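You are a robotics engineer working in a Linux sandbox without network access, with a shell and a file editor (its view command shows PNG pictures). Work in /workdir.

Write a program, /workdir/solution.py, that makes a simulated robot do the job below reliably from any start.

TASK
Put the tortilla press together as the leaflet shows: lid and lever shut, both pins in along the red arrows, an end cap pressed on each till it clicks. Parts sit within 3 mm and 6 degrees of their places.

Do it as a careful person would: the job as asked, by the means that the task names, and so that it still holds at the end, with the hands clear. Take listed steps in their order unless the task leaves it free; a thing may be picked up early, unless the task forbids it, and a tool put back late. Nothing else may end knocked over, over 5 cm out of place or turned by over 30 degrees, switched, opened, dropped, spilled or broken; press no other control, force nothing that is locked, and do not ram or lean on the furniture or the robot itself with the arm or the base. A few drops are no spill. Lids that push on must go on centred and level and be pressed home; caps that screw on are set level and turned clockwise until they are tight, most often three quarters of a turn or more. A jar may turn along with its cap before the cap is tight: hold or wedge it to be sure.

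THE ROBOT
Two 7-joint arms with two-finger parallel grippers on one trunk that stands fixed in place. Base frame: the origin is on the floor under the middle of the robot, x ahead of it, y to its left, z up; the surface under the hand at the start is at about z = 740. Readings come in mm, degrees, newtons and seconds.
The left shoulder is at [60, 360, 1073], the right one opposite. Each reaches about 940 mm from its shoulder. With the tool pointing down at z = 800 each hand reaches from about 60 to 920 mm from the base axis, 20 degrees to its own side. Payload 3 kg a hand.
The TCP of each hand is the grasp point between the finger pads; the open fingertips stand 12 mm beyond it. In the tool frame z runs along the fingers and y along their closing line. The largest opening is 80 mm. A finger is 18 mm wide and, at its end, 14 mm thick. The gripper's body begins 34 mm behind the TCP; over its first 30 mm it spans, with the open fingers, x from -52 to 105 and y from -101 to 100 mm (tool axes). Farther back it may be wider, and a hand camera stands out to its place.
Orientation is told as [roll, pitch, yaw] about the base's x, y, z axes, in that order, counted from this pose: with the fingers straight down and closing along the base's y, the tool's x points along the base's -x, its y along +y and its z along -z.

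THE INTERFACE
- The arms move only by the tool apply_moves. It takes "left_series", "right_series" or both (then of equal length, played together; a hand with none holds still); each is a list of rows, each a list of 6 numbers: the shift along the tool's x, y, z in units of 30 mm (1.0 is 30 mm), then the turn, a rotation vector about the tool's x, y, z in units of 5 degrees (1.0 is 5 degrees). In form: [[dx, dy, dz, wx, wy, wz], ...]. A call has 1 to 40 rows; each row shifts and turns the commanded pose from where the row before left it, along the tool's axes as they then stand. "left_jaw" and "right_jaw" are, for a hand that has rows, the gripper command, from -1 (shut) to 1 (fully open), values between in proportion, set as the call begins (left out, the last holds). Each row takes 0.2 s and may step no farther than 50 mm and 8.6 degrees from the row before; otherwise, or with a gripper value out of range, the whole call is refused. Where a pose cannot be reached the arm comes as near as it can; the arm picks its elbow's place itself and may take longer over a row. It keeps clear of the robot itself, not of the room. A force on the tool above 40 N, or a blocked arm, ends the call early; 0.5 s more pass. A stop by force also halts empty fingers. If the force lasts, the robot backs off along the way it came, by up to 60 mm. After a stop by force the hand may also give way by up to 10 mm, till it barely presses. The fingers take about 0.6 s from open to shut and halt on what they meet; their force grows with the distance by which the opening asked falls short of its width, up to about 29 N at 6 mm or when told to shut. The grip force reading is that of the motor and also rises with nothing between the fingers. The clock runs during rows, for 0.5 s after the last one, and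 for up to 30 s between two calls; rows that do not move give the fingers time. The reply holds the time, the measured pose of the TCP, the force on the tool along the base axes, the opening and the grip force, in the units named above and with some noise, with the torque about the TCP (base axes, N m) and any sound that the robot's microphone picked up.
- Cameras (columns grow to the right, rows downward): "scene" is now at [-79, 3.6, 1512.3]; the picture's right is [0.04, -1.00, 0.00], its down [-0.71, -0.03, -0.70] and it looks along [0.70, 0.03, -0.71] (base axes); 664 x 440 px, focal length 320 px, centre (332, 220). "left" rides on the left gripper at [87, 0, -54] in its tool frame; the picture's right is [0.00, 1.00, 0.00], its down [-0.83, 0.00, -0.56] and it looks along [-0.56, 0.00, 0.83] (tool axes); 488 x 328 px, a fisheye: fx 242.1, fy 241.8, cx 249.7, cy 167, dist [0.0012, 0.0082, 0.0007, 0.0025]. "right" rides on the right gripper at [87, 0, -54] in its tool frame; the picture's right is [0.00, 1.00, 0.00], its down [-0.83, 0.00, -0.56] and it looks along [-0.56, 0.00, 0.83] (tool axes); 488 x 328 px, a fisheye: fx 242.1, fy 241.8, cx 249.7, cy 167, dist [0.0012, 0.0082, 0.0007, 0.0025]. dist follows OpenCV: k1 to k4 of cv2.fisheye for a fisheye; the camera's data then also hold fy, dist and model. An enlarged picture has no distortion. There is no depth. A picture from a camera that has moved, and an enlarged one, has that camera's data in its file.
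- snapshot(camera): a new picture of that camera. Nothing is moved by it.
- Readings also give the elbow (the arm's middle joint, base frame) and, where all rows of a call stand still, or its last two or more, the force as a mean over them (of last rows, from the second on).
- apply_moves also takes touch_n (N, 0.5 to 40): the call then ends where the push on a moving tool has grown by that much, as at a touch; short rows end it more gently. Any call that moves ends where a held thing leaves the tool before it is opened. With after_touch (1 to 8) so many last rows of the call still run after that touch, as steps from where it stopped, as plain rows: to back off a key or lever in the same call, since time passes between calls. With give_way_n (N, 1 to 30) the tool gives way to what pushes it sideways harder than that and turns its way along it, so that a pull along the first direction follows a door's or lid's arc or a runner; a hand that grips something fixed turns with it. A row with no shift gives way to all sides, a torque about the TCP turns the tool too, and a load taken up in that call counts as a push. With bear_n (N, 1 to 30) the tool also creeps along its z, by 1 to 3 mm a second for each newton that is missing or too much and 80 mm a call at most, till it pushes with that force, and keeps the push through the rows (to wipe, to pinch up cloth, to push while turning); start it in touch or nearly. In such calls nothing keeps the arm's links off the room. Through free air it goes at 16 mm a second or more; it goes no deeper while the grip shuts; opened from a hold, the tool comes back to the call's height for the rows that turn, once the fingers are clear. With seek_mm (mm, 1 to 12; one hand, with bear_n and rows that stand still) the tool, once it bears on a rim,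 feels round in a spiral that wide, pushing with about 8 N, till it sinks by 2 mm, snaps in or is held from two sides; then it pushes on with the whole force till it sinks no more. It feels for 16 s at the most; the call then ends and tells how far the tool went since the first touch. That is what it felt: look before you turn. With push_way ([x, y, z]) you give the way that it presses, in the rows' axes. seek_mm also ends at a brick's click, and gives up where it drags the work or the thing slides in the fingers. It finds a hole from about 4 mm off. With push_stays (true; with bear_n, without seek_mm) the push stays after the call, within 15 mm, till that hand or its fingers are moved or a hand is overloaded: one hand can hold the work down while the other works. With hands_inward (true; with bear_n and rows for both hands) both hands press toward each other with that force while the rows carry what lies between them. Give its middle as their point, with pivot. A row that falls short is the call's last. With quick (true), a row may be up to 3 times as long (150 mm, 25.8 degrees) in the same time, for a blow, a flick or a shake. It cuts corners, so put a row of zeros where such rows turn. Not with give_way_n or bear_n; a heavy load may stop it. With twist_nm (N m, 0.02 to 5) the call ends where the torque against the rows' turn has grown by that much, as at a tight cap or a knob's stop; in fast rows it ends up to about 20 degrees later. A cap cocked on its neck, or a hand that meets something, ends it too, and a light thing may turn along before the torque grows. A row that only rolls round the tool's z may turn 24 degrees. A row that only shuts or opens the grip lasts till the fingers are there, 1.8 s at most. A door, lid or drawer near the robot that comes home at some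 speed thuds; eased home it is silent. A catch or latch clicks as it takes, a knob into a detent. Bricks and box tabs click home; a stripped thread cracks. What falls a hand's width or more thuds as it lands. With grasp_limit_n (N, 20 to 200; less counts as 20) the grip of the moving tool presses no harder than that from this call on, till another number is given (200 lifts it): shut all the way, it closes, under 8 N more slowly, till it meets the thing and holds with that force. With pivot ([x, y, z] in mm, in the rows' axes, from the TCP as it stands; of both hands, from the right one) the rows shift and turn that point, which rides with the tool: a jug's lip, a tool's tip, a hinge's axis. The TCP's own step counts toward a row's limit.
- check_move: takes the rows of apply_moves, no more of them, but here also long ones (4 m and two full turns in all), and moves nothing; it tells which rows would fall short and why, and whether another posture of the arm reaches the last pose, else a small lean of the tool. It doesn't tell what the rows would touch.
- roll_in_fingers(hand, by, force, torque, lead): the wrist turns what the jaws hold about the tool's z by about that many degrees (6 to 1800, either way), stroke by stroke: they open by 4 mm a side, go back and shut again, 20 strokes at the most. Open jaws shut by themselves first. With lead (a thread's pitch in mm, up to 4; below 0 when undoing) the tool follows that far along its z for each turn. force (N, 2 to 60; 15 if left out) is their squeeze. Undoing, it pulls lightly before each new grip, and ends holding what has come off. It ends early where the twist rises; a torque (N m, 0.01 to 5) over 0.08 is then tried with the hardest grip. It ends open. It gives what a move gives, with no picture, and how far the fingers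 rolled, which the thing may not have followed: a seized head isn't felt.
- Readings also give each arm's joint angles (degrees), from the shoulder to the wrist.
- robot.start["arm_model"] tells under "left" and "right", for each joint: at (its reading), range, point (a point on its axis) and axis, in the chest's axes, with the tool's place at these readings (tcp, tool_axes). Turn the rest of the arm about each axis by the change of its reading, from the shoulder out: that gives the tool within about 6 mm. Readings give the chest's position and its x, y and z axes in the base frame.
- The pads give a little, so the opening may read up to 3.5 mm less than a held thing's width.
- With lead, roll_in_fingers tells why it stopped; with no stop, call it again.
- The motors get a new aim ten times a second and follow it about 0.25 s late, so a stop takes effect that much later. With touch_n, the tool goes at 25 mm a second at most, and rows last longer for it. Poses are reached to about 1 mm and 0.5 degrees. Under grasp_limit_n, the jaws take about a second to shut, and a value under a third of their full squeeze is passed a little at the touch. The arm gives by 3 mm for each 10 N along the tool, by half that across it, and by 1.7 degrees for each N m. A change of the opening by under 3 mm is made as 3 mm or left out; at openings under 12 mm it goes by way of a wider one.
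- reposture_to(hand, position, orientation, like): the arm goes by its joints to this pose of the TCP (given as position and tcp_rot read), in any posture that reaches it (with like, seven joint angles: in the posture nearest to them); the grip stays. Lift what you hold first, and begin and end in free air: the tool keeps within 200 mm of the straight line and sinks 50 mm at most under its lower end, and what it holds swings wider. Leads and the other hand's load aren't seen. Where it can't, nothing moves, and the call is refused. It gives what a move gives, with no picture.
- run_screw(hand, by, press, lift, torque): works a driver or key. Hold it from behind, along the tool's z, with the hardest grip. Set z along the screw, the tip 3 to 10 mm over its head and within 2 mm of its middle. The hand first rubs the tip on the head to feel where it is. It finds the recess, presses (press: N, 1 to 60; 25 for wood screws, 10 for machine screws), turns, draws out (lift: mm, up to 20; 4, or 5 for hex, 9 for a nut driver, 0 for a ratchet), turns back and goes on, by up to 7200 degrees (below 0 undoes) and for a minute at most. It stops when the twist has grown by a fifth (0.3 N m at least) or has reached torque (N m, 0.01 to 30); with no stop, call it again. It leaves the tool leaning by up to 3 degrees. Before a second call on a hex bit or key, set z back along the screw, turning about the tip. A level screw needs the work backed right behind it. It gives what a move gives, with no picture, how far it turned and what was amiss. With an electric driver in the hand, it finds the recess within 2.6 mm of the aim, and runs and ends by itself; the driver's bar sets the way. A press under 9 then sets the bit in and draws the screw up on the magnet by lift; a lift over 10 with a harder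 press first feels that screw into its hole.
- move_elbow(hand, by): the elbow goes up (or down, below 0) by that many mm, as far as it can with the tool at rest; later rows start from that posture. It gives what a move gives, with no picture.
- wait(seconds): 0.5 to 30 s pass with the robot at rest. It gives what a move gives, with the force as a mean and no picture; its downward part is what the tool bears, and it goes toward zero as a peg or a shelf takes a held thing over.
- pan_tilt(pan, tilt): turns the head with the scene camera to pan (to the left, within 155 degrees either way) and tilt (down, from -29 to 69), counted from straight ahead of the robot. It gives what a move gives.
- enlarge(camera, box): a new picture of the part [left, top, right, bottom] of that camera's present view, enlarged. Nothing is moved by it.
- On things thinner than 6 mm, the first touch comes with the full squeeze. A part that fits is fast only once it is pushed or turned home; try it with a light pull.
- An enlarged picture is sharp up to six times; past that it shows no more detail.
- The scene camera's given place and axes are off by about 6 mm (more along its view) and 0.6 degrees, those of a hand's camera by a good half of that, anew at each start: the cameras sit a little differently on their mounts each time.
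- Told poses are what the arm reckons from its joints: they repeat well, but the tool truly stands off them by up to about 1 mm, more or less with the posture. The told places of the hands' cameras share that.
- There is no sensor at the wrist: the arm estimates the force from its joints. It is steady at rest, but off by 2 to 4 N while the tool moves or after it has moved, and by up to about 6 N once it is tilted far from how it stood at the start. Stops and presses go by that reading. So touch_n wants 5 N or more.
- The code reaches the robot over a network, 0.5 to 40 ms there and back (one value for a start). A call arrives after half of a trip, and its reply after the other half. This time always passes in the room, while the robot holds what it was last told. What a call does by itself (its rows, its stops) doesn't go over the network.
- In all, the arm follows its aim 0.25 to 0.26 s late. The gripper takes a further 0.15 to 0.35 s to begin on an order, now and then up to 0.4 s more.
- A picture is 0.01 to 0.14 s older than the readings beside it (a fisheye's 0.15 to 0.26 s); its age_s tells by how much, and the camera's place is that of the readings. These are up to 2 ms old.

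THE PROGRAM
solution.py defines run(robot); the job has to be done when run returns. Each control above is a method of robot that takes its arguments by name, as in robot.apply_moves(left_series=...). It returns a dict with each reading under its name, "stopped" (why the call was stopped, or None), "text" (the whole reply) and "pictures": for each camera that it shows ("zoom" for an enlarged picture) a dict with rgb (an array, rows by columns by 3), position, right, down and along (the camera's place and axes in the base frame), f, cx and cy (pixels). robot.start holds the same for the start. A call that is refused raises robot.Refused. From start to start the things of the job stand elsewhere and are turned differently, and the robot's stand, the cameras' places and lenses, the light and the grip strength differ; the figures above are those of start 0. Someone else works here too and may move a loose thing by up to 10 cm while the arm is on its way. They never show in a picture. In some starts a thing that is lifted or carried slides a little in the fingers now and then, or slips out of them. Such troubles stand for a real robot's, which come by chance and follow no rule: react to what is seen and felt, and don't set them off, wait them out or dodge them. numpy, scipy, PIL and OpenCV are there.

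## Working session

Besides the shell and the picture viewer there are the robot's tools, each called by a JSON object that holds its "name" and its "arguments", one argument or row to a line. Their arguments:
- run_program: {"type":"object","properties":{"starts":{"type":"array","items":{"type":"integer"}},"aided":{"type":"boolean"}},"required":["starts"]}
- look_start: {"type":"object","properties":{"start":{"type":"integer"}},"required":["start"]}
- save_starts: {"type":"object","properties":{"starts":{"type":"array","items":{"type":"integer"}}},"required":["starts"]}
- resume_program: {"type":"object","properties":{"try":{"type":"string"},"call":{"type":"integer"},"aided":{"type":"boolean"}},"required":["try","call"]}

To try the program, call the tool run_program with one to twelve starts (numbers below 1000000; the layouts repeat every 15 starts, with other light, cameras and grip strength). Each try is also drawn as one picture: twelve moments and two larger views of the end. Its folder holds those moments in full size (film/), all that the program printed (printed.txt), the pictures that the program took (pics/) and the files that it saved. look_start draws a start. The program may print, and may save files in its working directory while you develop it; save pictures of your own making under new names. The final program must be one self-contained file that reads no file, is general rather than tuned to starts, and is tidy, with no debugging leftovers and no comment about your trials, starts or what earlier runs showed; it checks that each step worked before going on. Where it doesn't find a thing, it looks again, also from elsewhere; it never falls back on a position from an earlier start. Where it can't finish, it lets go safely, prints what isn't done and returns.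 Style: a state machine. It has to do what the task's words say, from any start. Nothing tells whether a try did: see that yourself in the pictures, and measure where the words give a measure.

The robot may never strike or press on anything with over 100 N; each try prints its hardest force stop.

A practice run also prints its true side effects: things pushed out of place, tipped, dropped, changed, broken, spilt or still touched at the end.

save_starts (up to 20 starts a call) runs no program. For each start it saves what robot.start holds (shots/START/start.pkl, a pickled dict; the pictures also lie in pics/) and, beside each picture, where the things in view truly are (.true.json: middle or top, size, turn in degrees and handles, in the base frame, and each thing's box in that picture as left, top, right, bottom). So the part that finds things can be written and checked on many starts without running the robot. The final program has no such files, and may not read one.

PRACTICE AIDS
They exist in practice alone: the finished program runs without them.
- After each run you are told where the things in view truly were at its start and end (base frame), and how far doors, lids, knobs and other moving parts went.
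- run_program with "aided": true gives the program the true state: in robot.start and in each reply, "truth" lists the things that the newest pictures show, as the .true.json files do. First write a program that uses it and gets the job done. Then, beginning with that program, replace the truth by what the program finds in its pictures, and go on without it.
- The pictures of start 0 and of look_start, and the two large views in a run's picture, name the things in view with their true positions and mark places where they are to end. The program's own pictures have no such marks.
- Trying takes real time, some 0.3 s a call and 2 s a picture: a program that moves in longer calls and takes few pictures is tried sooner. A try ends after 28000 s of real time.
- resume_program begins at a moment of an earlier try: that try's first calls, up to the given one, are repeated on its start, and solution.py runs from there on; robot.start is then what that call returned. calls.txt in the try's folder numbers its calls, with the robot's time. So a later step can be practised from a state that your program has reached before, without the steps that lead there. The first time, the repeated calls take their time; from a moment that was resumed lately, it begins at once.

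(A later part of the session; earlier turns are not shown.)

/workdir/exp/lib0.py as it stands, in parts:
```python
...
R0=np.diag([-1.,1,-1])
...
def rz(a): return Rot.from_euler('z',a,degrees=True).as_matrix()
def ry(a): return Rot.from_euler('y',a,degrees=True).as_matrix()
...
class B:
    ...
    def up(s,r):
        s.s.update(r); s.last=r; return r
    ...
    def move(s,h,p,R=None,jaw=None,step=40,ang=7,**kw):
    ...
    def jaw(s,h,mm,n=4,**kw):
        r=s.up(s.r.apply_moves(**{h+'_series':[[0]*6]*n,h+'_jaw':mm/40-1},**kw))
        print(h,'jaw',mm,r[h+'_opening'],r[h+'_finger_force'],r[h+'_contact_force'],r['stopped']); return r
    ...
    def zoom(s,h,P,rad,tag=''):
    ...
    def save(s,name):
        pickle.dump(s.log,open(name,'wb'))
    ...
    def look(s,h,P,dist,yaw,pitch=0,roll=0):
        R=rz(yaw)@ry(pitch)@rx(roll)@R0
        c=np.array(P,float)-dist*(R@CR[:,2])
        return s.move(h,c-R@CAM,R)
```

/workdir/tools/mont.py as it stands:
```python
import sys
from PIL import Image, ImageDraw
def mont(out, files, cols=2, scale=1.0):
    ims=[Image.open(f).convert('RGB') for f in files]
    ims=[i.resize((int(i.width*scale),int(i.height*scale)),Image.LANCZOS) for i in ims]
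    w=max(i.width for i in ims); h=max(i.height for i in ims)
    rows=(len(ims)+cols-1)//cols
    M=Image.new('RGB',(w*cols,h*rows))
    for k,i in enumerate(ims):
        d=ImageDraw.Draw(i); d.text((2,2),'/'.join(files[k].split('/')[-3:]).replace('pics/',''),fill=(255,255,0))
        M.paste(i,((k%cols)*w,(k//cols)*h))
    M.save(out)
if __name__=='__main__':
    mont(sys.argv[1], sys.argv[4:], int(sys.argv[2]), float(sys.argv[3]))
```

View /workdir/v/a.png

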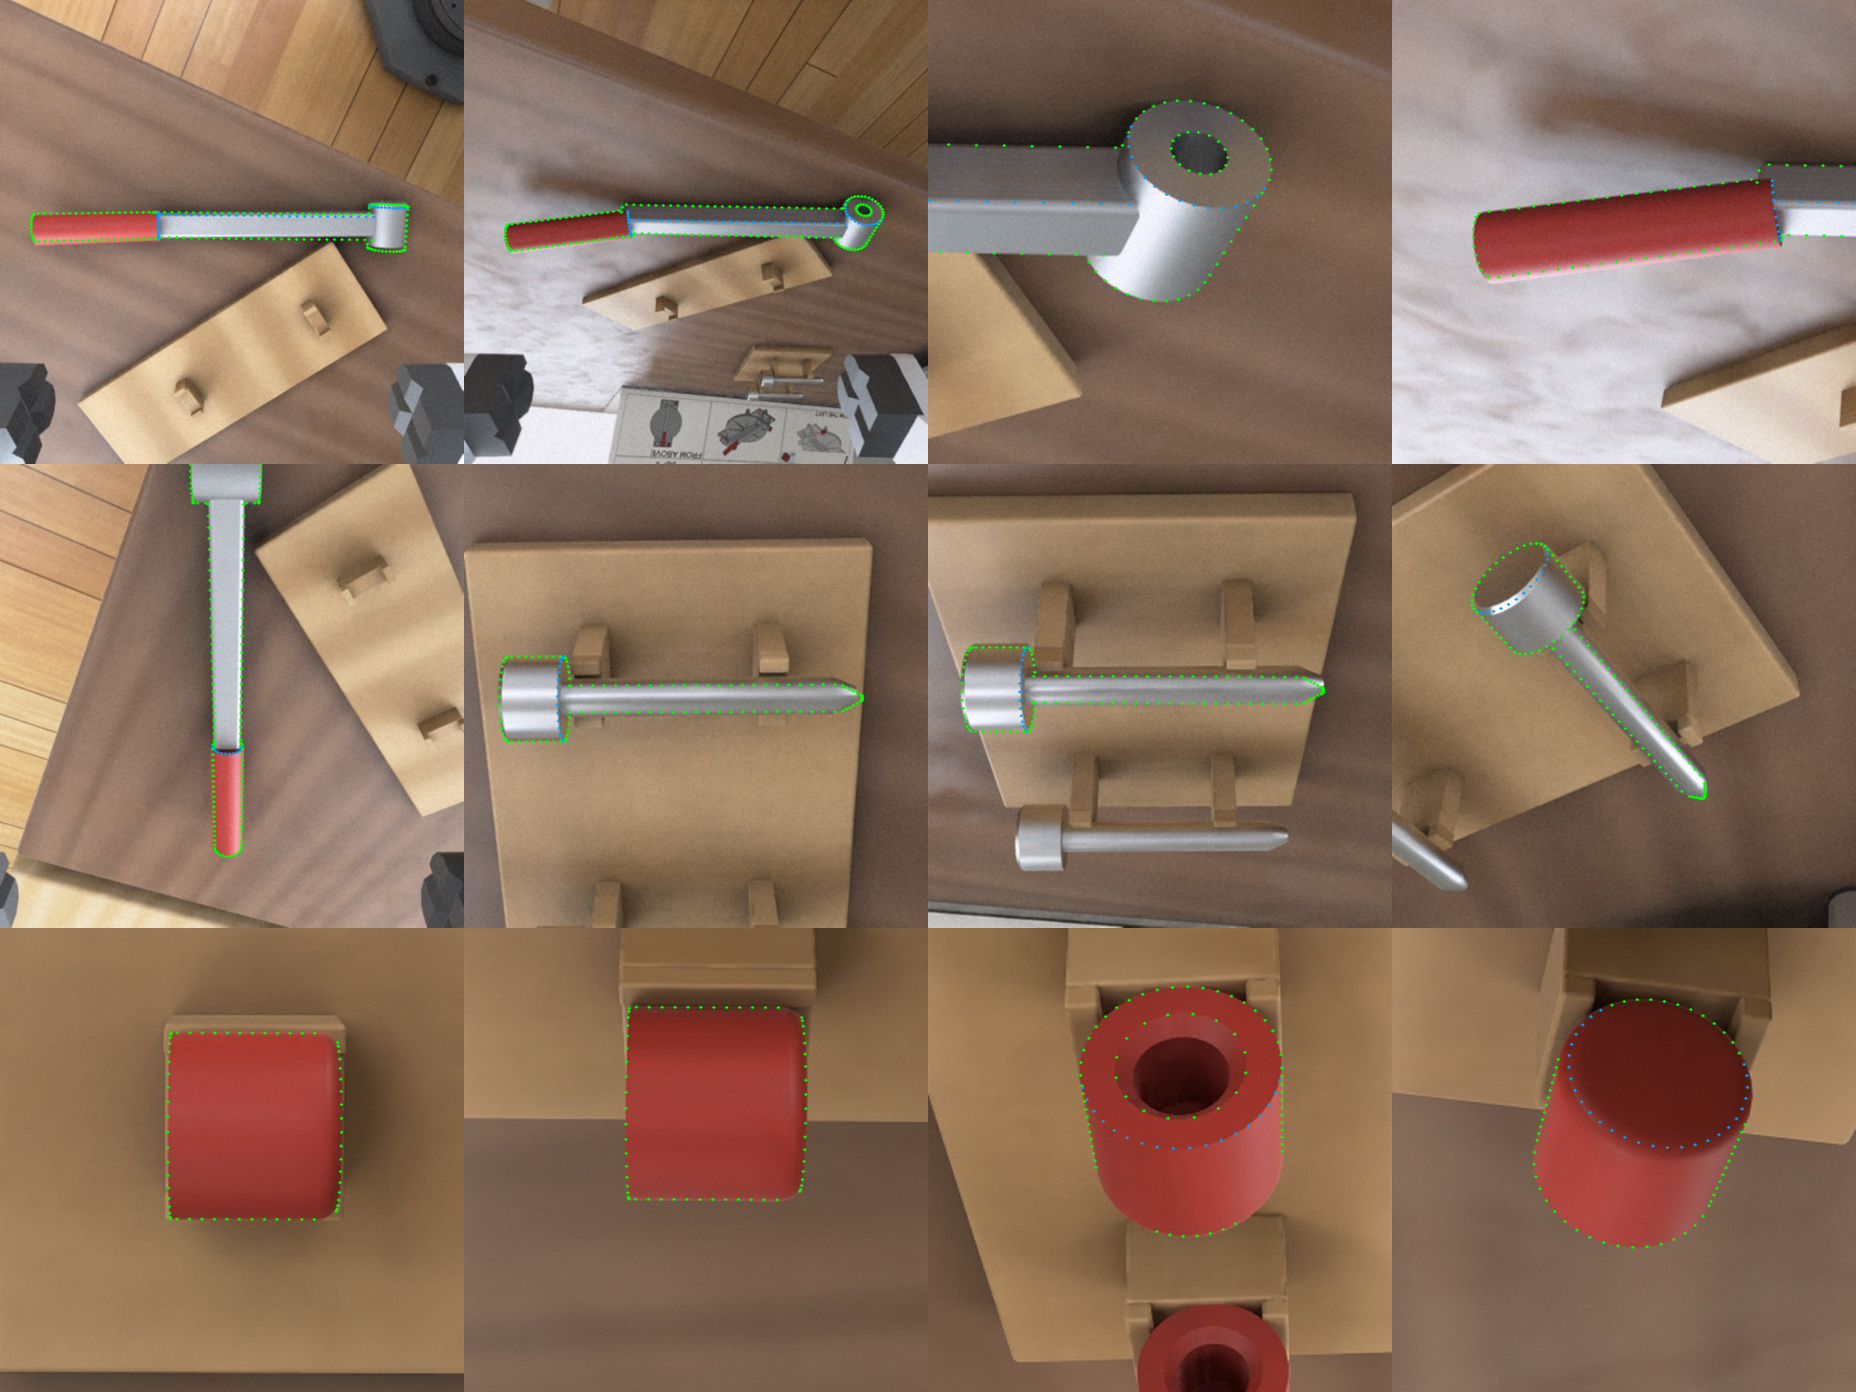

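```bash
cd /workdir
cat > exp/e3.py <<'EOF'
def tool(axis_yaw,theta,cam_top):
    # fingers lean toward horizontal direction axis_yaw by theta
    return rz(axis_yaw)@ry(-theta)@(rz(180) if cam_top else np.eye(3))@R0
def tr(b):
    r=b.r.snapshot(camera='scene')
    for t in r['truth']: print('   ',t['name'],t['centre'],t['yaw'],t['tilt'])
    return r['truth']
def run(robot):
    b=B(robot)
    r=robot.check_move(left_series=[[-10,0,5,0,0,0],[-5,0,0,0,0,0]]); print(r)
    r=robot.check_move(left_series=[[0,-14,0,0,0,0]]); print(r)
    r=robot.check_move(left_series=[[0,0,0,0,0,-15],[0,0,0,0,0,-15],[0,0,0,0,0,-15]]); print(r)
    c=np.array([773,83,740.])+rz(-74)@[0,1,0]; yaw=-74
    g=lambda c,yaw:(c+rz(yaw)@[0,-100.4,66],rz(yaw+90)@R0)
    p,R=g(c,yaw)
    b.move('left',p+[0,0,80],R); b.move('left',p,R,step=15); b.jaw('left',0,6)
    c2=np.array([680,70,740.]); 
    p,R=g(c2,-90); b.move('left',p,R,step=8,ang=2)
    print(b.last['text'])
    b.move('left',p+[0,0,10],R,step=2); b.r.wait(seconds=1); print(b.r.wait(seconds=1)['text'])
    b.move('left',p,R,step=2)
    b.jaw('left',80); b.move('left',p+[0,0,100],R)
    # lid
    L=np.array([762.,366,740]); A=rz(-139.4)
    p=L+A@[0,12,27]; R=rz(-49.4)@R0
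    b.move('left',p+[0,0,100],R,jaw=0); tr(b)
    b.move('left',p,R,step=15); b.jaw('left',0,6)
    b.move('left',p+[0,0,80],R,step=15); print(b.up(b.r.wait(seconds=1))['text']); b.zoom('left',p+[0,0,60],100,'lidheld')
    p=c2+rz(-90)@[0,12,55]
    b.move('left',p+[0,0,50],R0); b.up(b.r.wait(seconds=1)); b.zoom('left',p+[0,0,10],120,'lidabove'); b.r.snapshot(camera='left')
    b.move('left',p+[0,0,-1],R0,step=3,touch_n=8); b.jaw('left',40); b.move('left',p+[0,0,100],R0)
    b.move('left',[550,330,900],tool(-90,35,True),jaw=0)
    tr(b)
    b.save('e3.pkl')
EOF
cat exp/lib0.py exp/e3.py > solution.py
```

```text
(no output)
```

{"name": "run_program", "arguments": {
  "starts": [0],
  "aided": true
}}

```text
start 0: the program ran to its end; ended at 42 s after 29 calls; force stops 0; side effects: none; picture: runs/005_start0/film.png
truly, at the start (base frame, mm): press base middle [773.0, 83.0, 776.0], turned -74.0 degrees; press lid middle [771.0, 356.0, 753.0], turned -139.0 degrees; press lever middle [582.0, -324.0, 756.0], turned -156.0 degrees; hinge pin middle [781.0, -113.0, 770.0], turned 17.0 degrees; hinge pin middle [847.0, -92.0, 770.0], turned 17.0 degrees; end cap middle [574.0, 327.0, 769.0], turned 169.0 degrees; end cap middle [563.0, 269.0, 769.0], turned 169.0 degrees; cap rest middle [569.0, 298.0, 751.0], turned -101.0 degrees; lever rest middle [667.0, -282.0, 751.0], turned -123.0 degrees; pin rest middle [814.0, -105.0, 755.0], turned -73.0 degrees
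truly, at the end (base frame, mm): press base middle [680.0, 71.0, 776.0], turned -90.0 degrees; press lid middle [695.0, 70.0, 781.0], turned -90.0 degrees; press lever middle [582.0, -324.0, 756.0], turned -156.0 degrees; hinge pin middle [781.0, -113.0, 770.0], turned 17.0 degrees; hinge pin middle [847.0, -92.0, 770.0], turned 17.0 degrees; end cap middle [574.0, 327.0, 769.0], turned 169.0 degrees; end cap middle [563.0, 269.0, 769.0], turned 169.0 degrees; cap rest middle [569.0, 298.0, 751.0], turned -101.0 degrees; lever rest middle [667.0, -282.0, 751.0], turned -123.0 degrees; pin rest middle [814.0, -105.0, 755.0], turned -73.0 degrees
.5] 0.3 F [-0.4, 0.7, 1.1] T [-0.1, -0.09, -0.16] open 40.0 0.1 stop None J [-7.3, 52.9, 9.2, 84.8, -11.0, 43.2, -42.8] t 1.5 []
left jaw 0 14.0 29.2 [-1.8, 0.9, 1.3] None
left -> [769.8 356.9 847. ] [  0.    0.  -49.4] err [ 0.1 -0.6 -0.2] 0.2 F [0.2, 0.9, -4.6] T [-0.13, -0.11, -0.18] open 13.8 29.5 stop None J [-8.2, 44.4, 10.5, 87.2, -9.8, 49.4, -43.9] t 2.1 []
clock: 27.9
left_position: [770.0, 356.5, 846.9]
left_tcp_rot: [0.1, 0.0, -49.6]
left_contact_force: [0.4, 0.9, -4.0]
left_mean force: [0.35, 0.95, -4.01]
left_wrist_torque: [-0.12, -0.11, -0.16]
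left_opening: 13.8
left_finger_force: 28.9
left_joint angles: [-8.2, 44.4, 10.5, 87.2, -9.8, 49.3, -43.8]
left_elbow: [337.9, 385.1, 1242.1]
right_position: [586.2, -188.7, 1091.2]
right_tcp_rot: [0.0, 0.0, 0.0]
right_contact_force: [0.5, -0.5, 0.3]
right_mean force: [0.6, -0.49, 0.13]
right_wrist_torque: [0.06, -0.02, 0.08]
right_opening: 80.0
right_finger_force: 0.1
right_joint angles: [13.9, 0.1, 4.2, 115.4, 0.0, 64.5, 18.0]
right_elbow: [139.1, -334.2, 1389.0]
chest position: [0.1, 0.0, 1072.9]
chest axes: [[1.0, 0.0, -0.0001], [0.0, 1.0, 0.0], [0.0001, 0.0, 1.0]]
head pan, tilt: [2.5, 45.4]
zoom lidheld [ 75.  57. 424. 328.] (488, 488, 3) 227.3 1.1
left -> [692.  70. 845.] [0. 0. 0.] err [ 0.4 -0.3  1.1] 0.1 F [-0.7, 0.4, -3.3] T [0.06, -0.07, -0.07] open 13.8 28.5 stop None J [21.0, 41.5, 4.3, 91.6, -3.7, 46.9, 26.7] t 3.1 []
zoom lidabove [ 69.  20. 432. 328.] (488, 488, 3) 213.8 1.3
left -> [692.  70. 794.] [0. 0. 0.] err [0.9 0.1 0.4] 0.2 F [-0.8, 1.3, -0.5] T [-0.21, -0.22, -0.12] open 13.8 28.9 stop None J [21.4, 47.1, 3.8, 90.3, -4.1, 42.8, 27.1] t 4.1 []
left jaw 40 39.8 0.0 [0.0, 1.8, 0.9] None
left -> [692.  70. 895.] [0. 0. 0.] err [-0.2  0.   0.9] 0.1 F [-0.9, 0.3, 0.7] T [-0.02, -0.1, -0.14] open 39.8 0.0 stop None J [21.0, 36.9, 4.4, 91.6, -3.4, 51.7, 26.7] t 1.0 []
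left -> [550. 330. 900.] [ 0. 35. 90.] err [ 0.6  0.6 -0.5] 0.1 F [0.9, -1.0, 0.4] T [0.12, -0.01, -0.54] open 39.8 0.1 stop None J [-4.3, 10.5, -1.3, 134.3, 48.1, 50.6, 47.8] t 2.1 []
    press base [680.0, 71.0, 776.0] -90.0 0
    press lid [695.0, 70.0, 781.0] -90.0 0
    press lever [582.0, -324.0, 756.0] -156.0 2
    hinge pin [781.0, -113.0, 770.0] 17.0 90
    hinge pin [847.0, -92.0, 770.0] 17.0 90
    end cap [574.0, 327.0, 769.0] 169.0 90
    end cap [563.0, 269.0, 769.0] 169.0 90
    cap rest [569.0, 298.0, 751.0] -101.0 0
    lever rest [667.0, -282.0, 751.0] -123.0 0
    pin rest [814.0, -105.0, 755.0] -73.0 0
```

```bash
cd /workdir; D=$(ls -d runs/*|tail -1); grep -v '^right_\|^chest\|^head' $D/printed.txt | cut -c1-900 | head -48; tail -3 $D/calls.txt; ls $D/pics
```

```text
{'stopped': None, 'text': 'left hand would fall short: row 1, 2 (row 1: the arm is stretched; short by 55.0 mm and 0.0 degrees; no clear posture reaches the last pose from here)', 'left hand would fall short': 'row 1, 2 (row 1: the arm is stretched; short by 55.0 mm and 0.0 degrees; no clear posture reaches the last pose from here)', 'truth': [{'name': 'press base', 'centre': [773.0, 83.0, 776.0], 'size': [160.0, 224.0, 72.0], 'yaw': -74.0, 'tilt': 0, 'foot_top_z': [740.0, 812.0]}, {'name': 'press lid', 'centre': [771.0, 356.0, 753.0], 'size': [160.0, 189.0, 26.0], 'yaw': -139.0, 'tilt': 0, 'foot_top_z': [740.0, 766.0]}, {'name': 'press lever', 'centre': [582.0, -324.0, 756.0], 'size': [26.0, 223.0, 37.0], 'yaw': -156.0, 'tilt': 2, 'foot_top_z': [734.0, 777.0]}, {'name': 'hinge pin', 'centre': [781.0, -113.0, 770.0], 'size': [18.0, 18.0, 73.0], 'yaw': 17.0, 'tilt': 90, 'foot_top_z': [760
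{'stopped': None, 'text': 'left hand would fall short: row 1 (row 1: the arm would meet the other arm; short by 93.0 mm and 0.0 degrees; no clear posture reaches the last pose from here)', 'left hand would fall short': 'row 1 (row 1: the arm would meet the other arm; short by 93.0 mm and 0.0 degrees; no clear posture reaches the last pose from here)', 'truth': [{'name': 'press base', 'centre': [773.0, 83.0, 776.0], 'size': [160.0, 224.0, 72.0], 'yaw': -74.0, 'tilt': 0, 'foot_top_z': [740.0, 812.0]}, {'name': 'press lid', 'centre': [771.0, 356.0, 753.0], 'size': [160.0, 189.0, 26.0], 'yaw': -139.0, 'tilt': 0, 'foot_top_z': [740.0, 766.0]}, {'name': 'press lever', 'centre': [582.0, -324.0, 756.0], 'size': [26.0, 223.0, 37.0], 'yaw': -156.0, 'tilt': 2, 'foot_top_z': [734.0, 777.0]}, {'name': 'hinge pin', 'centre': [781.0, -113.0, 770.0], 'size': [18.0, 18.0, 73.0], 'yaw': 17.0, 'tilt': 90, 
{'stopped': None, 'text': 'left hand would fall short: row 3 (row 3: joint 2, 7 at its end (1 is at the shoulder); short by 1.0 mm and 67.0 degrees; another posture of the arm reaches the last pose)', 'left hand would fall short': 'row 3 (row 3: joint 2, 7 at its end (1 is at the shoulder); short by 1.0 mm and 67.0 degrees; another posture of the arm reaches the last pose)', 'truth': [{'name': 'press base', 'centre': [773.0, 83.0, 776.0], 'size': [160.0, 224.0, 72.0], 'yaw': -74.0, 'tilt': 0, 'foot_top_z': [740.0, 812.0]}, {'name': 'press lid', 'centre': [771.0, 356.0, 753.0], 'size': [160.0, 189.0, 26.0], 'yaw': -139.0, 'tilt': 0, 'foot_top_z': [740.0, 766.0]}, {'name': 'press lever', 'centre': [582.0, -324.0, 756.0], 'size': [26.0, 223.0, 37.0], 'yaw': -156.0, 'tilt': 2, 'foot_top_z': [734.0, 777.0]}, {'name': 'hinge pin', 'centre': [781.0, -113.0, 770.0], 'size': [18.0, 18.0, 73.0], '
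left -> [677.5  55.6 886. ] [ 0.  0. 16.] err [ 0.6 -0.1  0.8] 0.1 F [1.0, 1.3, 0.5] T [-0.03, 0.01, -0.06] open 80.0 0.0 stop None J [21.3, 36.7, 5.8, 93.5, -4.5, 50.0, 45.0] t 1.7 []
left -> [677.5  55.6 806. ] [ 0.  0. 16.] err [-0.2 -0.1 -0.4] 0.2 F [0.1, 0.9, 0.7] T [-0.02, -0.07, -0.12] open 80.0 0.1 stop None J [21.8, 44.6, 5.1, 93.2, -5.1, 42.3, 45.2] t 1.0 []
left jaw 0 48.0 29.4 [0.1, -0.4, 0.3] None
left -> [579.6  70.  806. ] [0. 0. 0.] err [-0.4  0.  -0.1] 0.3 F [0.1, 2.1, 0.7] T [-0.23, -0.11, -0.03] open 48.0 28.8 stop None J [20.5, 32.2, 8.5, 116.5, -8.4, 32.2, 34.8] t 6.7 []
clock: 9.1
left_position: [579.2, 70.0, 805.9]
left_tcp_rot: [0.1, 0.3, 0.0]
left_contact_force: [0.1, 2.1, 0.7]
left_wrist_torque: [-0.23, -0.11, -0.03]
left_opening: 48.0
left_finger_force: 28.8
left_joint angles: [20.5, 32.2, 8.5, 116.5, -8.4, 32.2, 34.8]
left_elbow: [278.1, 266.0, 1296.9]
left joints allow a turn about the tool's z of: [270.0, -120.0]
left -> [579.6  70.  816. ] [0. 0. 0.] err [ 0.8  0.5 -0.3] 0.5 F [-1.5, 0.9, -3.5] T [-0.15, 0.16, -0.15] open 48.0 29.1 stop None J [20.0, 31.1, 8.9, 116.5, -7.9, 33.4, 34.3] t 3.9 []
clock: 13.8
left_position: [580.2, 70.6, 815.5]
left_tcp_rot: [0.0, 0.3, 0.0]
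left_contact_force: [0.5, 0.4, -4.3]
left_mean force: [0.45, 0.36, -4.43]
left_wrist_torque: [-0.16, 0.2, -0.15]
left_opening: 48.0
left_finger_force: 29.4
left_joint angles: [20.1, 31.1, 8.8, 116.6, -8.1, 33.1, 34.4]
left_elbow: [274.9, 268.0, 1301.0]
left -> [579.6  70.  806. ] [0. 0. 0.] err [0. 0. 1.] 0.5 F [-3.5, 1.1, 0.1] T [-0.41, -0.29, -0.2] open 48.0 29.1 stop None J [20.7, 31.9, 8.2, 117.1, -8.9, 31.1, 35.1] t 3.4 []
left jaw 80 80.0 0.1 [-0.1, 1.2, 0.1] None
left -> [579.6  70.  906. ] [0. 0. 0.] err [-0.4 -0.3 -0.3] 0.3 F [0.4, 0.9, -0.2] T [-0.15, 0.11, -0.14] open 80.0 0.1 stop None J [19.0, 20.6, 10.5, 117.4, -5.4, 42.3, 32.6] t 0.7 []
left -> [769.8 356.9 867. ] [  0.    0.  -49.4] err [-1.   1.1  1.1] 0.2 F [-0.3, 1.7, 0.7] T [-0.37, -0.11, -0.1] open 40.0 0.0 stop None J [-8.7, 42.3, 10.9, 87.4, -9.4, 51.4, -44.0] t 2.1 []
    press base [680.0, 71.0, 776.0] -90.0 0
    press lid [771.0, 356.0, 753.0] -139.0 0
    press lever [582.0, -324.0, 756.0] -156.0 2
    hinge pin [781.0, -113.0, 770.0] 17.0 90
    hinge pin [847.0, -92.0, 770.0] 17.0 90
    end cap [574.0, 327.0, 769.0] 169.0 90
    end cap [563.0, 269.0, 769.0] 169.0 90
    cap rest [569.0, 298.0, 751.0] -101.0 0
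    lever rest [667.0, -282.0, 751.0] -123.0 0
    pin rest [814.0, -105.0, 755.0] -73.0 0
left -> [769.8 356.9 767. ] [  0.    0.  -49.4] err [-0.3  0.3  0.5] 0.3 F [-0.4, 0.7, 1.1] T [-0.1, -0.09, -0.16] open 40.0 0.1 stop None J [-7.3, 52.9, 9.2, 84.8, -11.0, 43.2, -42.8] t 1.5 []
left jaw 0 14.0 29.2 [-1.8, 0.9, 1.3] None
left -> [769.8 356.9 847. ] [  0.    0.  -49.4] err [ 0.1 -0.6 -0.2] 0.2 F [0.2, 0.9, -4.6] T [-0.13, -0.11, -0.18] open 13.8 29.5 stop None J [-8.2, 44.4, 10.5, 87.2, -9.8, 49.4, -43.9] t 2.1 []
clock: 27.9
left_position: [770.0, 356.5, 846.9]
left_tcp_rot: [0.1, 0.0, -49.6]
27 39.0 s apply_moves
28 42.3 s apply_moves
29 42.3 s snapshot
000_left.json
000_left.png
000_right.json
000_right.png
000_scene.json
000_scene.png
018_scene.json
018_scene.png
024_zoom.json
024_zoom.png
028_zoom.json
028_zoom.png
029_left.json
029_left.png
035_scene.json
035_scene.png
```

```bash
cd /workdir; cat > exp/e4.py <<'EOF'
def tool(axis_yaw,theta,cam_top):
    return rz(axis_yaw)@ry(-theta)@(rz(180) if cam_top else np.eye(3))@R0
def tr(b):
    r=b.r.snapshot(camera='scene')
    for t in r['truth']:
        if 'rest' not in t['name']: print('   ',t['name'],t['centre'],t['yaw'],t['tilt'])
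    return r['truth']
def hd(a): return np.array([np.cos(np.radians(a)),np.sin(np.radians(a)),0])
def extra(b): print('    ',{k:v for k,v in b.last.items() if not k.startswith(('left_','right_','chest','head','text','truth','pictures','left joints','right joints'))})
def run(robot):
    b=B(robot); print(list(robot.start))
    W=lambda: b.up(robot.wait(seconds=.6))
    d=hd(107); p=np.array([781,-113,770.])-d*(24.5+13)+[0,0,2]; R=tool(107,20,False)
    b.move('right',p+[0,0,60],R,jaw=0); W(); b.zoom('right',p+d*30,70,'pin')
    b.move('right',p,R,step=15); b.jaw('right',0,6)
    b.move('right',p+[0,0,60],R,step=15); W(); b.zoom('right',p+[0,0,60]+d*25,45,'pinheld')
    H=np.array([680.5+98,70.5,783]); R=tool(90,20,False); home=H+[0,-24-13,2]
    b.move('right',home+[0,-70,50],R); b.move('right',home+[0,-66,0],R,step=15); W(); b.zoom('right',H+[0,-30,0],45,'pinhole')
    for y in (-50,-30,-10,0):
        b.move('right',home+[0,y,0],R,step=4,touch_n=12); extra(b)
    d=hd(-101); p=np.array([574,327,769.])-d*6+[0,0,3]; R=tool(-101,35,True)
    b.move('left',p+[0,0,50],R,jaw=0); W(); b.zoom('left',p,30,'cap')
    b.move('left',p,R,step=15); b.jaw('left',0,6)
    b.move('left',p+[0,0,60],R,step=15); W(); b.zoom('left',p+[0,0,60],28,'capheld')
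    R=tool(-90,35,True); hc=H+[0,24+14,3]
    rows=b.rows('left',hc+[0,20,50],R,n=2)+b.rows('left',hc+[0,20,0],R,n=1,frm=(hc+[0,20,50],R))+b.rows('left',hc+[0,-30,0],R,n=1,frm=(hc+[0,20,0],R))
    print(robot.check_move(left_series=rows)['text'])
    b.move('left',hc+[0,20,50],R); b.move('left',hc+[0,20,0],R,step=15); W(); b.zoom('left',H+[0,10,0],50,'caphole')
    for y in (10,6,3,0,-3,-6):
        b.move('left',hc+[0,y,0],R,step=2); extra(b); print('    R',b.s['right_position'],b.s['right_contact_force'])
    W(); b.zoom('left',H+[0,10,0],50,'capon'); tr(b)
    b.save('e4.pkl')
EOF
cat exp/lib0.py exp/e4.py > solution.py
```

```text
(no output)
```

{"name": "resume_program", "arguments": {
  "try": "runs/005_start0",
  "call": 28,
  "aided": true
}}

```text
start 0: the program ran to its end; ended at 99 s after 38 calls; force stops 7, the hardest at 44 N; side effects: cap rest is still touched; press pin0 is still touched; press cap0 is still touched; picture: runs/006_start0/film.png
truly, at the start (base frame, mm): press base middle [773.0, 83.0, 776.0], turned -74.0 degrees; press lid middle [771.0, 356.0, 753.0], turned -139.0 degrees; press lever middle [582.0, -324.0, 756.0], turned -156.0 degrees; hinge pin middle [781.0, -113.0, 770.0], turned 17.0 degrees; hinge pin middle [847.0, -92.0, 770.0], turned 17.0 degrees; end cap middle [574.0, 327.0, 769.0], turned 169.0 degrees; end cap middle [563.0, 269.0, 769.0], turned 169.0 degrees; cap rest middle [569.0, 298.0, 751.0], turned -101.0 degrees; lever rest middle [667.0, -282.0, 751.0], turned -123.0 degrees; pin rest middle [814.0, -105.0, 755.0], turned -73.0 degrees
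truly, at the end (base frame, mm): press base middle [679.0, 88.0, 776.0], turned -70.0 degrees; press lid middle [700.0, 98.0, 781.0], turned -72.0 degrees; press lever middle [582.0, -324.0, 756.0], turned -156.0 degrees; hinge pin middle [773.0, 63.0, 782.0], turned -71.0 degrees; hinge pin middle [848.0, -91.0, 770.0], turned 18.0 degrees; end cap middle [798.0, 122.0, 822.0], turned -177.0 degrees; end cap middle [887.0, -98.0, 749.0], turned 87.0 degrees; cap rest middle [797.0, 91.0, 805.0], turned -89.0 degrees; pin rest middle [815.0, -105.0, 755.0], turned -72.0 degrees; leaflet middle [1076.0, -39.0, 873.0], turned -86.0 degrees; lever rest middle [667.0, -282.0, 751.0], turned -123.0 degrees
ured one J [9.7, 56.8, 3.3, 72.3, 42.0, 49.5, 74.2] t 9.8 []
     {'stopped': 'stopped in row 16 (left hand): the force on the tool passed its limit at 42 N (the readings are from after the stop); the commanded pose is now the measured one', 'clock': 90.6, 'stops so far': '5, the hardest at 42 N', 'stopped in row 16 (left hand)': 'the force on the tool passed its limit at 42 N (the readings are from after the stop); the commanded pose is now the measured one'}
    R [773.9, 30.1, 776.4] [-3.6, -4.0, -0.2]
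left -> [778.5 105.5 786. ] [ 0. 35. 90.] err [18.6 20.5 32.1] 2.1 F [0.2, -0.5, 4.9] T [0.25, 0.16, -0.33] open 19.5 29.1 stop stopped in row 16 (left hand): the force on the tool passed its limit at 41 N (the readings are from after the stop); the commanded pose is now the measured one J [9.8, 56.8, 3.4, 72.4, 42.0, 49.3, 74.5] t 7.0 []
     {'stopped': 'stopped in row 16 (left hand): the force on the tool passed its limit at 41 N (the readings are from after the stop); the commanded pose is now the measured one', 'clock': 94.2, 'stops so far': '6, the hardest at 42 N', 'stopped in row 16 (left hand)': 'the force on the tool passed its limit at 41 N (the readings are from after the stop); the commanded pose is now the measured one'}
    R [774.0, 28.4, 775.7] [-0.8, -2.4, 0.4]
left -> [778.5 102.5 786. ] [ 0. 35. 90.] err [18.1 21.6 31.4] 1.7 F [0.9, 1.0, 3.8] T [-0.08, 0.14, -0.27] open 19.5 29.0 stop stopped in row 17 (left hand): the force on the tool passed its limit at 44 N (the readings are from after the stop); the commanded pose is now the measured one J [9.8, 57.1, 3.5, 72.0, 41.7, 49.7, 74.8] t 7.8 []
     {'stopped': 'stopped in row 17 (left hand): the force on the tool passed its limit at 44 N (the readings are from after the stop); the commanded pose is now the measured one', 'clock': 97.9, 'stops so far': '7, the hardest at 44 N', 'stopped in row 17 (left hand)': 'the force on the tool passed its limit at 44 N (the readings are from after the stop); the commanded pose is now the measured one'}
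    R [774.0, 26.9, 775.5] [-2.9, -2.3, 0.9]
zoom capon [198.  75. 376. 254.] (488, 488, 3) 568.2 0.9
    press base [679.0, 88.0, 776.0] -70.0 0
    press lid [700.0, 98.0, 781.0] -72.0 0
    press lever [582.0, -324.0, 756.0] -156.0 2
    hinge pin [773.0, 63.0, 782.0] -71.0 74
    hinge pin [848.0, -91.0, 770.0] 18.0 90
    end cap [798.0, 122.0, 822.0] -177.0 90
    end cap [887.0, -98.0, 749.0] 87.0 89
    leaflet [1076.0, -39.0, 873.0] -86.0 0
```

```bash
cd /workdir; D=$(ls -d runs/*|tail -1); cat $D/printed.txt | cut -c1-500 | head -32; python3 tools/mont.py v/a.png 4 0.9 $D/pics/*zoom.png  $D/film/11*
```

```text
['stopped', 'text', 'clock', 'left_position', 'left_tcp_rot', 'left_contact_force', 'left_wrist_torque', 'left_opening', 'left_finger_force', 'left_joint angles', 'left_elbow', 'right_position', 'right_tcp_rot', 'right_contact_force', 'right_wrist_torque', 'right_opening', 'right_finger_force', 'right_joint angles', 'right_elbow', "left joints allow a turn about the tool's z of", 'chest position', 'chest axes', 'head pan, tilt', 'truth', 'pictures', 'arm_model']
right -> [ 792.  -148.9  832. ] [  0. -20. 107.] err [-0.5  0.8  0.2] 0.3 F [-0.2, -1.0, -0.4] T [0.01, -0.17, -0.11] open 40.0 0.0 stop None J [-0.1, 59.7, 19.5, 64.9, 3.6, 59.7, -98.7] t 2.6 []
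zoom pin [145.  79. 353. 287.] (488, 488, 3) 485.4 1.2
right -> [ 792.  -148.9  772. ] [  0. -20. 107.] err [0.3 0.1 0.1] 0.1 F [1.5, -0.3, 1.2] T [-0.15, -0.06, 0.04] open 40.0 0.1 stop None J [0.7, 66.4, 18.9, 61.5, 3.1, 56.4, -99.8] t 0.9 []
right jaw 0 17.0 29.0 [1.8, -0.2, 0.8] None
right -> [ 792.  -148.9  832. ] [  0. -20. 107.] err [ 0.  -0.8 -0.2] 0.2 F [1.4, 0.5, -1.5] T [-0.12, -0.15, -0.12] open 17.0 28.4 stop None J [-0.4, 59.7, 19.8, 65.0, 3.4, 59.5, -98.5] t 1.7 []
zoom pinheld [168. 196. 332. 328.] (488, 488, 3) 584.1 1.2
right -> [778.5 -36.5 835. ] [  0. -20.  90.] err [ 0.1 -0.2  0.1] 0.4 F [1.0, 1.1, -0.5] T [-0.03, -0.29, 0.09] open 17.0 29.0 stop None J [9.7, 58.8, 17.5, 67.4, 5.2, 48.3, -75.3] t 1.9 []
right -> [778.5 -32.5 785. ] [  0. -20.  90.] err [-1.2  0.   0.7] 0.3 F [0.9, 0.7, 0.3] T [-0.13, -0.21, -0.05] open 17.0 29.6 stop None J [10.6, 65.0, 17.4, 63.6, 4.8, 46.7, -76.1] t 2.5 []
zoom pinhole [187. 225. 309. 328.] (488, 488, 3) 802.2 1.0
right -> [778.5 -16.5 785. ] [  0. -20.  90.] err [ 0.8 -1.3  0.2] 0.3 F [0.3, -5.2, 0.7] T [0.09, -0.26, -0.08] open 17.0 29.1 stop None J [12.2, 66.9, 17.1, 59.9, 4.5, 48.0, -74.7] t 2.7 []
     {'stopped': None, 'clock': 58.5}
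right -> [778.5   3.5 785. ] [  0. -20.  90.] err [-0.5  0.3  0.1] 0.4 F [1.8, -5.5, -0.9] T [0.27, -0.27, -0.1] open 17.0 28.6 stop None J [14.3, 68.6, 16.8, 56.9, 4.0, 48.1, -72.7] t 3.4 []
     {'stopped': None, 'clock': 60.2}
right -> [778.5  23.5 785. ] [  0. -20.  90.] err [ 0.  -0.3 -0.3] 0.3 F [0.7, -5.5, -0.2] T [0.22, -0.16, 0.01] open 17.0 29.1 stop None J [16.6, 72.0, 16.6, 50.3, 3.7, 51.3, -71.0] t 4.2 []
     {'stopped': None, 'clock': 61.7}
right -> [778.5  33.5 785. ] [  0. -20.  90.] err [0.  1.6 0.8] 0.4 F [0.6, 0.1, -0.9] T [0.03, -0.04, 0.1] open 17.0 28.5 stop None J [17.9, 74.3, 16.6, 45.7, 3.4, 53.4, -70.7] t 2.0 []
     {'stopped': None, 'clock': 62.8}
left -> [575.1 332.9 822. ] [-0. 35. 79.] err [ 0.1 -0.5  0. ] 0.3 F [-0.7, -1.2, 0.4] T [0.05, -0.15, -0.35] open 39.8 0.1 stop None J [-4.9, 25.9, -0.4, 123.9, 45.0, 51.6, 38.4] t 2.0 []
zoom cap [200. 189. 296. 285.] (488, 488, 3) 1090.6 0.9
left -> [575.1 332.9 772. ] [-0. 35. 79.] err [0.6 0.3 0.5] 0.4 F [-0.5, -0.1, 0.2] T [-0.12, -0.09, -0.28] open 39.8 0.0 stop None J [-5.6, 32.6, 0.8, 122.0, 48.0, 47.3, 34.0] t 1.6 []
left jaw 0 18.8 28.7 [0.1, -0.3, 0.4] None
left -> [575.1 332.9 832. ] [-0. 35. 79.] err [ 0.3 -0.3 -0.3] 0.4 F [-0.3, -0.4, -2.2] T [-0.15, -0.01, -0.31] open 18.8 29.1 stop None J [-4.8, 24.5, -0.6, 124.3, 44.2, 52.2, 39.1] t 2.8 []
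zoom capheld [185. 205. 315. 328.] (488, 488, 3) 749.9 1.0
every row is in reach
left -> [778.5 128.5 836. ] [ 0. 35. 90.] err [0.2 2.8 1.5] 0.3 F [-4.6, 5.2, 0.7] T [-0.17, -0.12, -0.69] open 18.8 28.5 stop None J [9.7, 52.0, 2.8, 77.6, 42.6, 51.6, 73.5] t 4.3 []
left -> [778.5 128.5 786. ] [ 0. 35. 90.] err [13.1  6.4 26.9] 1.8 F [-0.2, 0.7, 9.8] T [-0.01, 0.31, -0.38] open 19.8 28.7 stop stopped in row 4 (left hand): the force on the tool passed its limit at 40 N (the readings are from after the stop); the commanded pose is now the measured one J [9.1, 56.2, 3.4, 74.1, 43.0, 49.5, 71.7] t 4.0 []
zoom caphole [185.  51. 369. 235.] (488, 488, 3) 550.5 0.9
left -> [778.5 118.5 786. ] [ 0. 35. 90.] err [14.8 14.7 28.4] 1.5 F [0.4, 2.0, 7.1] T [-0.14, 0.15, -0.27] open 19.5 29.4 stop stopped in row 16 (left hand): the force on the tool passed its limit at 42 N (the readings are from after the stop); the commanded pose is now the measured one J [9.5, 56.5, 3.0, 73.2, 42.4, 49.9, 73.2] t 8.3 []
     {'stopped': 'stopped in row 16 (left hand): the force on the tool passed its limit at 42 N (the readings are from after the stop); the commanded pose is now the measured one', 'clock': 79.6, 'stops so far': '2, the hardest at 42 N', 'stopped in row 16 (left hand)': 'the force on the tool passed its limit at 42 N (the readings are from after the stop); the commanded pose is now the measured one'}
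    R [776.1, 31.2, 779.4] [-1.7, -2.4, -0.1]
left -> [778.5 114.5 786. ] [ 0. 35. 90.] err [16.2 16.7 29.3] 2.1 F [0.8, 0.5, 6.3] T [-0.11, 0.22, -0.43] open 19.5 29.0 stop stopped in row 16 (left hand): the force on the tool passed its limit at 42 N (the readings are from after the stop); the commanded pose is now the measured one J [9.6, 56.4, 3.2, 73.3, 42.5, 49.2, 73.3] t 10.2 []
```

View /workdir/v/a.png

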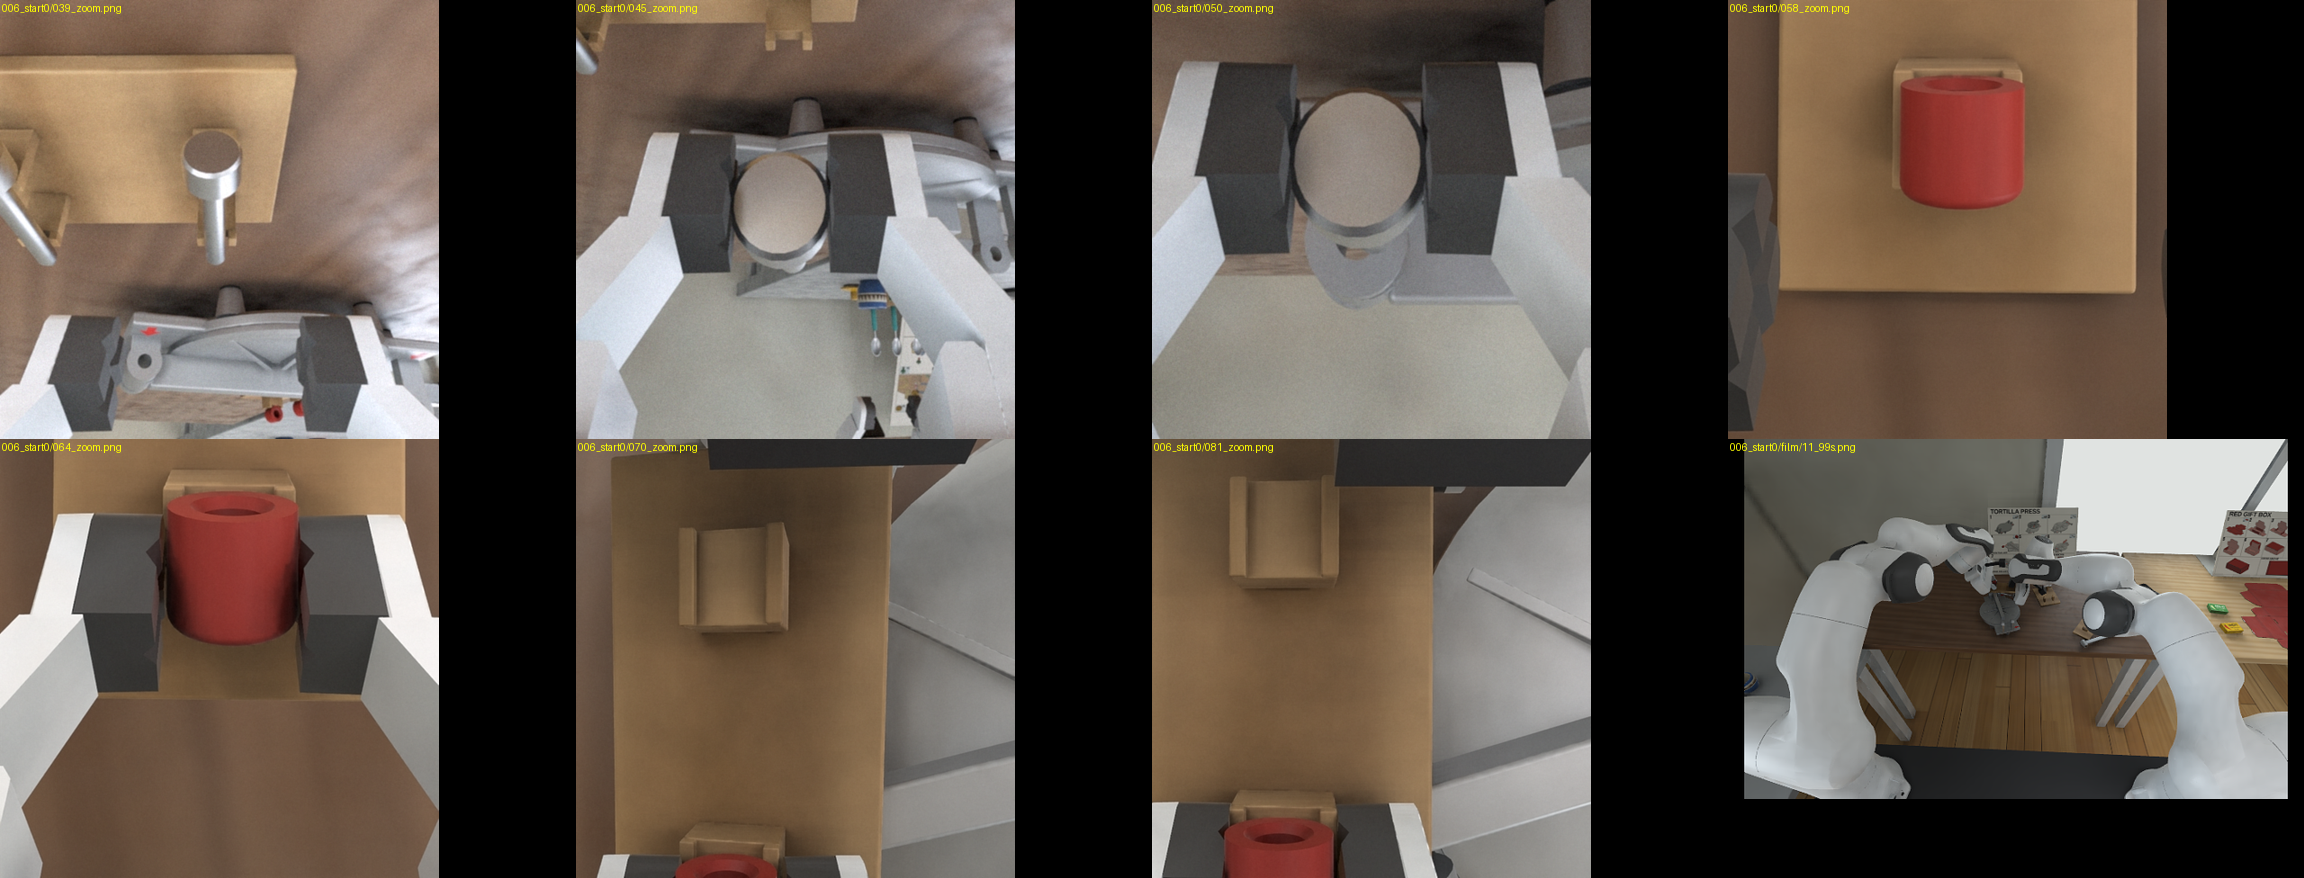

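```bash
cd /workdir
grep -n "" runs/006_start0/calls.txt | sed -n 27,45p | tr '\n' ';'; cat > exp/e5.py <<'EOF'
def tool(axis_yaw,theta,cam_top):
    return rz(axis_yaw)@ry(-theta)@(rz(180) if cam_top else np.eye(3))@R0
def tr(b,cam='scene'):
    r=b.r.snapshot(camera=cam)
    for t in r['truth']:
        if 'rest' not in t['name'] and 'cap' not in t['name'] and 'lever' not in t['name']: print('   ',t['name'],t['centre'],t['yaw'],t['tilt'])
    return r['truth']
def hd(a): return np.array([np.cos(np.radians(a)),np.sin(np.radians(a)),0])
def run(robot):
    b=B(robot)
    W=lambda: b.up(robot.wait(seconds=.6))
    d=hd(107); p=np.array([781,-113,770.])-d*(24.5+13)+[0,0,2]; R=tool(107,20,False)
    b.move('right',p+[0,0,60],R,jaw=0)
    b.move('right',p,R,step=15); b.jaw('right',0,6)
    b.move('right',p+[0,0,60],R,step=15)
    H=np.array([680.5+98,70.5,783]); R=tool(90,20,False); home=H+[0,-24-13,2]
    b.move('right',home+[0,-70,50],R); b.move('right',home+[0,-66,0],R,step=15)
    b.jaw('left',80)
    b.look('left',H+[0,-40,0],290,-25,-30); W(); b.zoom('left',H+[0,-50,0],65,'side'); tr(b,'left')
    for y in (-58,-50,-40):
        b.move('right',home+[0,y,0],R,step=2,touch_n=12); W(); b.zoom('left',H+[0,-40,0],65,'side'); tr(b,'left')
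    b.save('e5.pkl')
EOF
cat exp/lib0.py exp/e5.py > solution.py
```

```text
27:27 39.0 s apply_moves;28:28 42.3 s apply_moves;29:29 46.0 s apply_moves;30:30 47.1 s wait;31:31 47.1 s enlarge;32:32 48.5 s apply_moves;33:33 50.8 s apply_moves;34:34 52.3 s apply_moves;35:35 53.4 s wait;36:36 53.4 s enlarge;37:37 54.5 s apply_moves;38:38 55.8 s apply_moves;39:39 56.9 s wait;40:40 56.9 s enlarge;41:41 58.5 s apply_moves;42:42 60.2 s apply_moves;43:43 61.7 s apply_moves;44:44 62.8 s apply_moves;45:45 63.9 s apply_moves;
```

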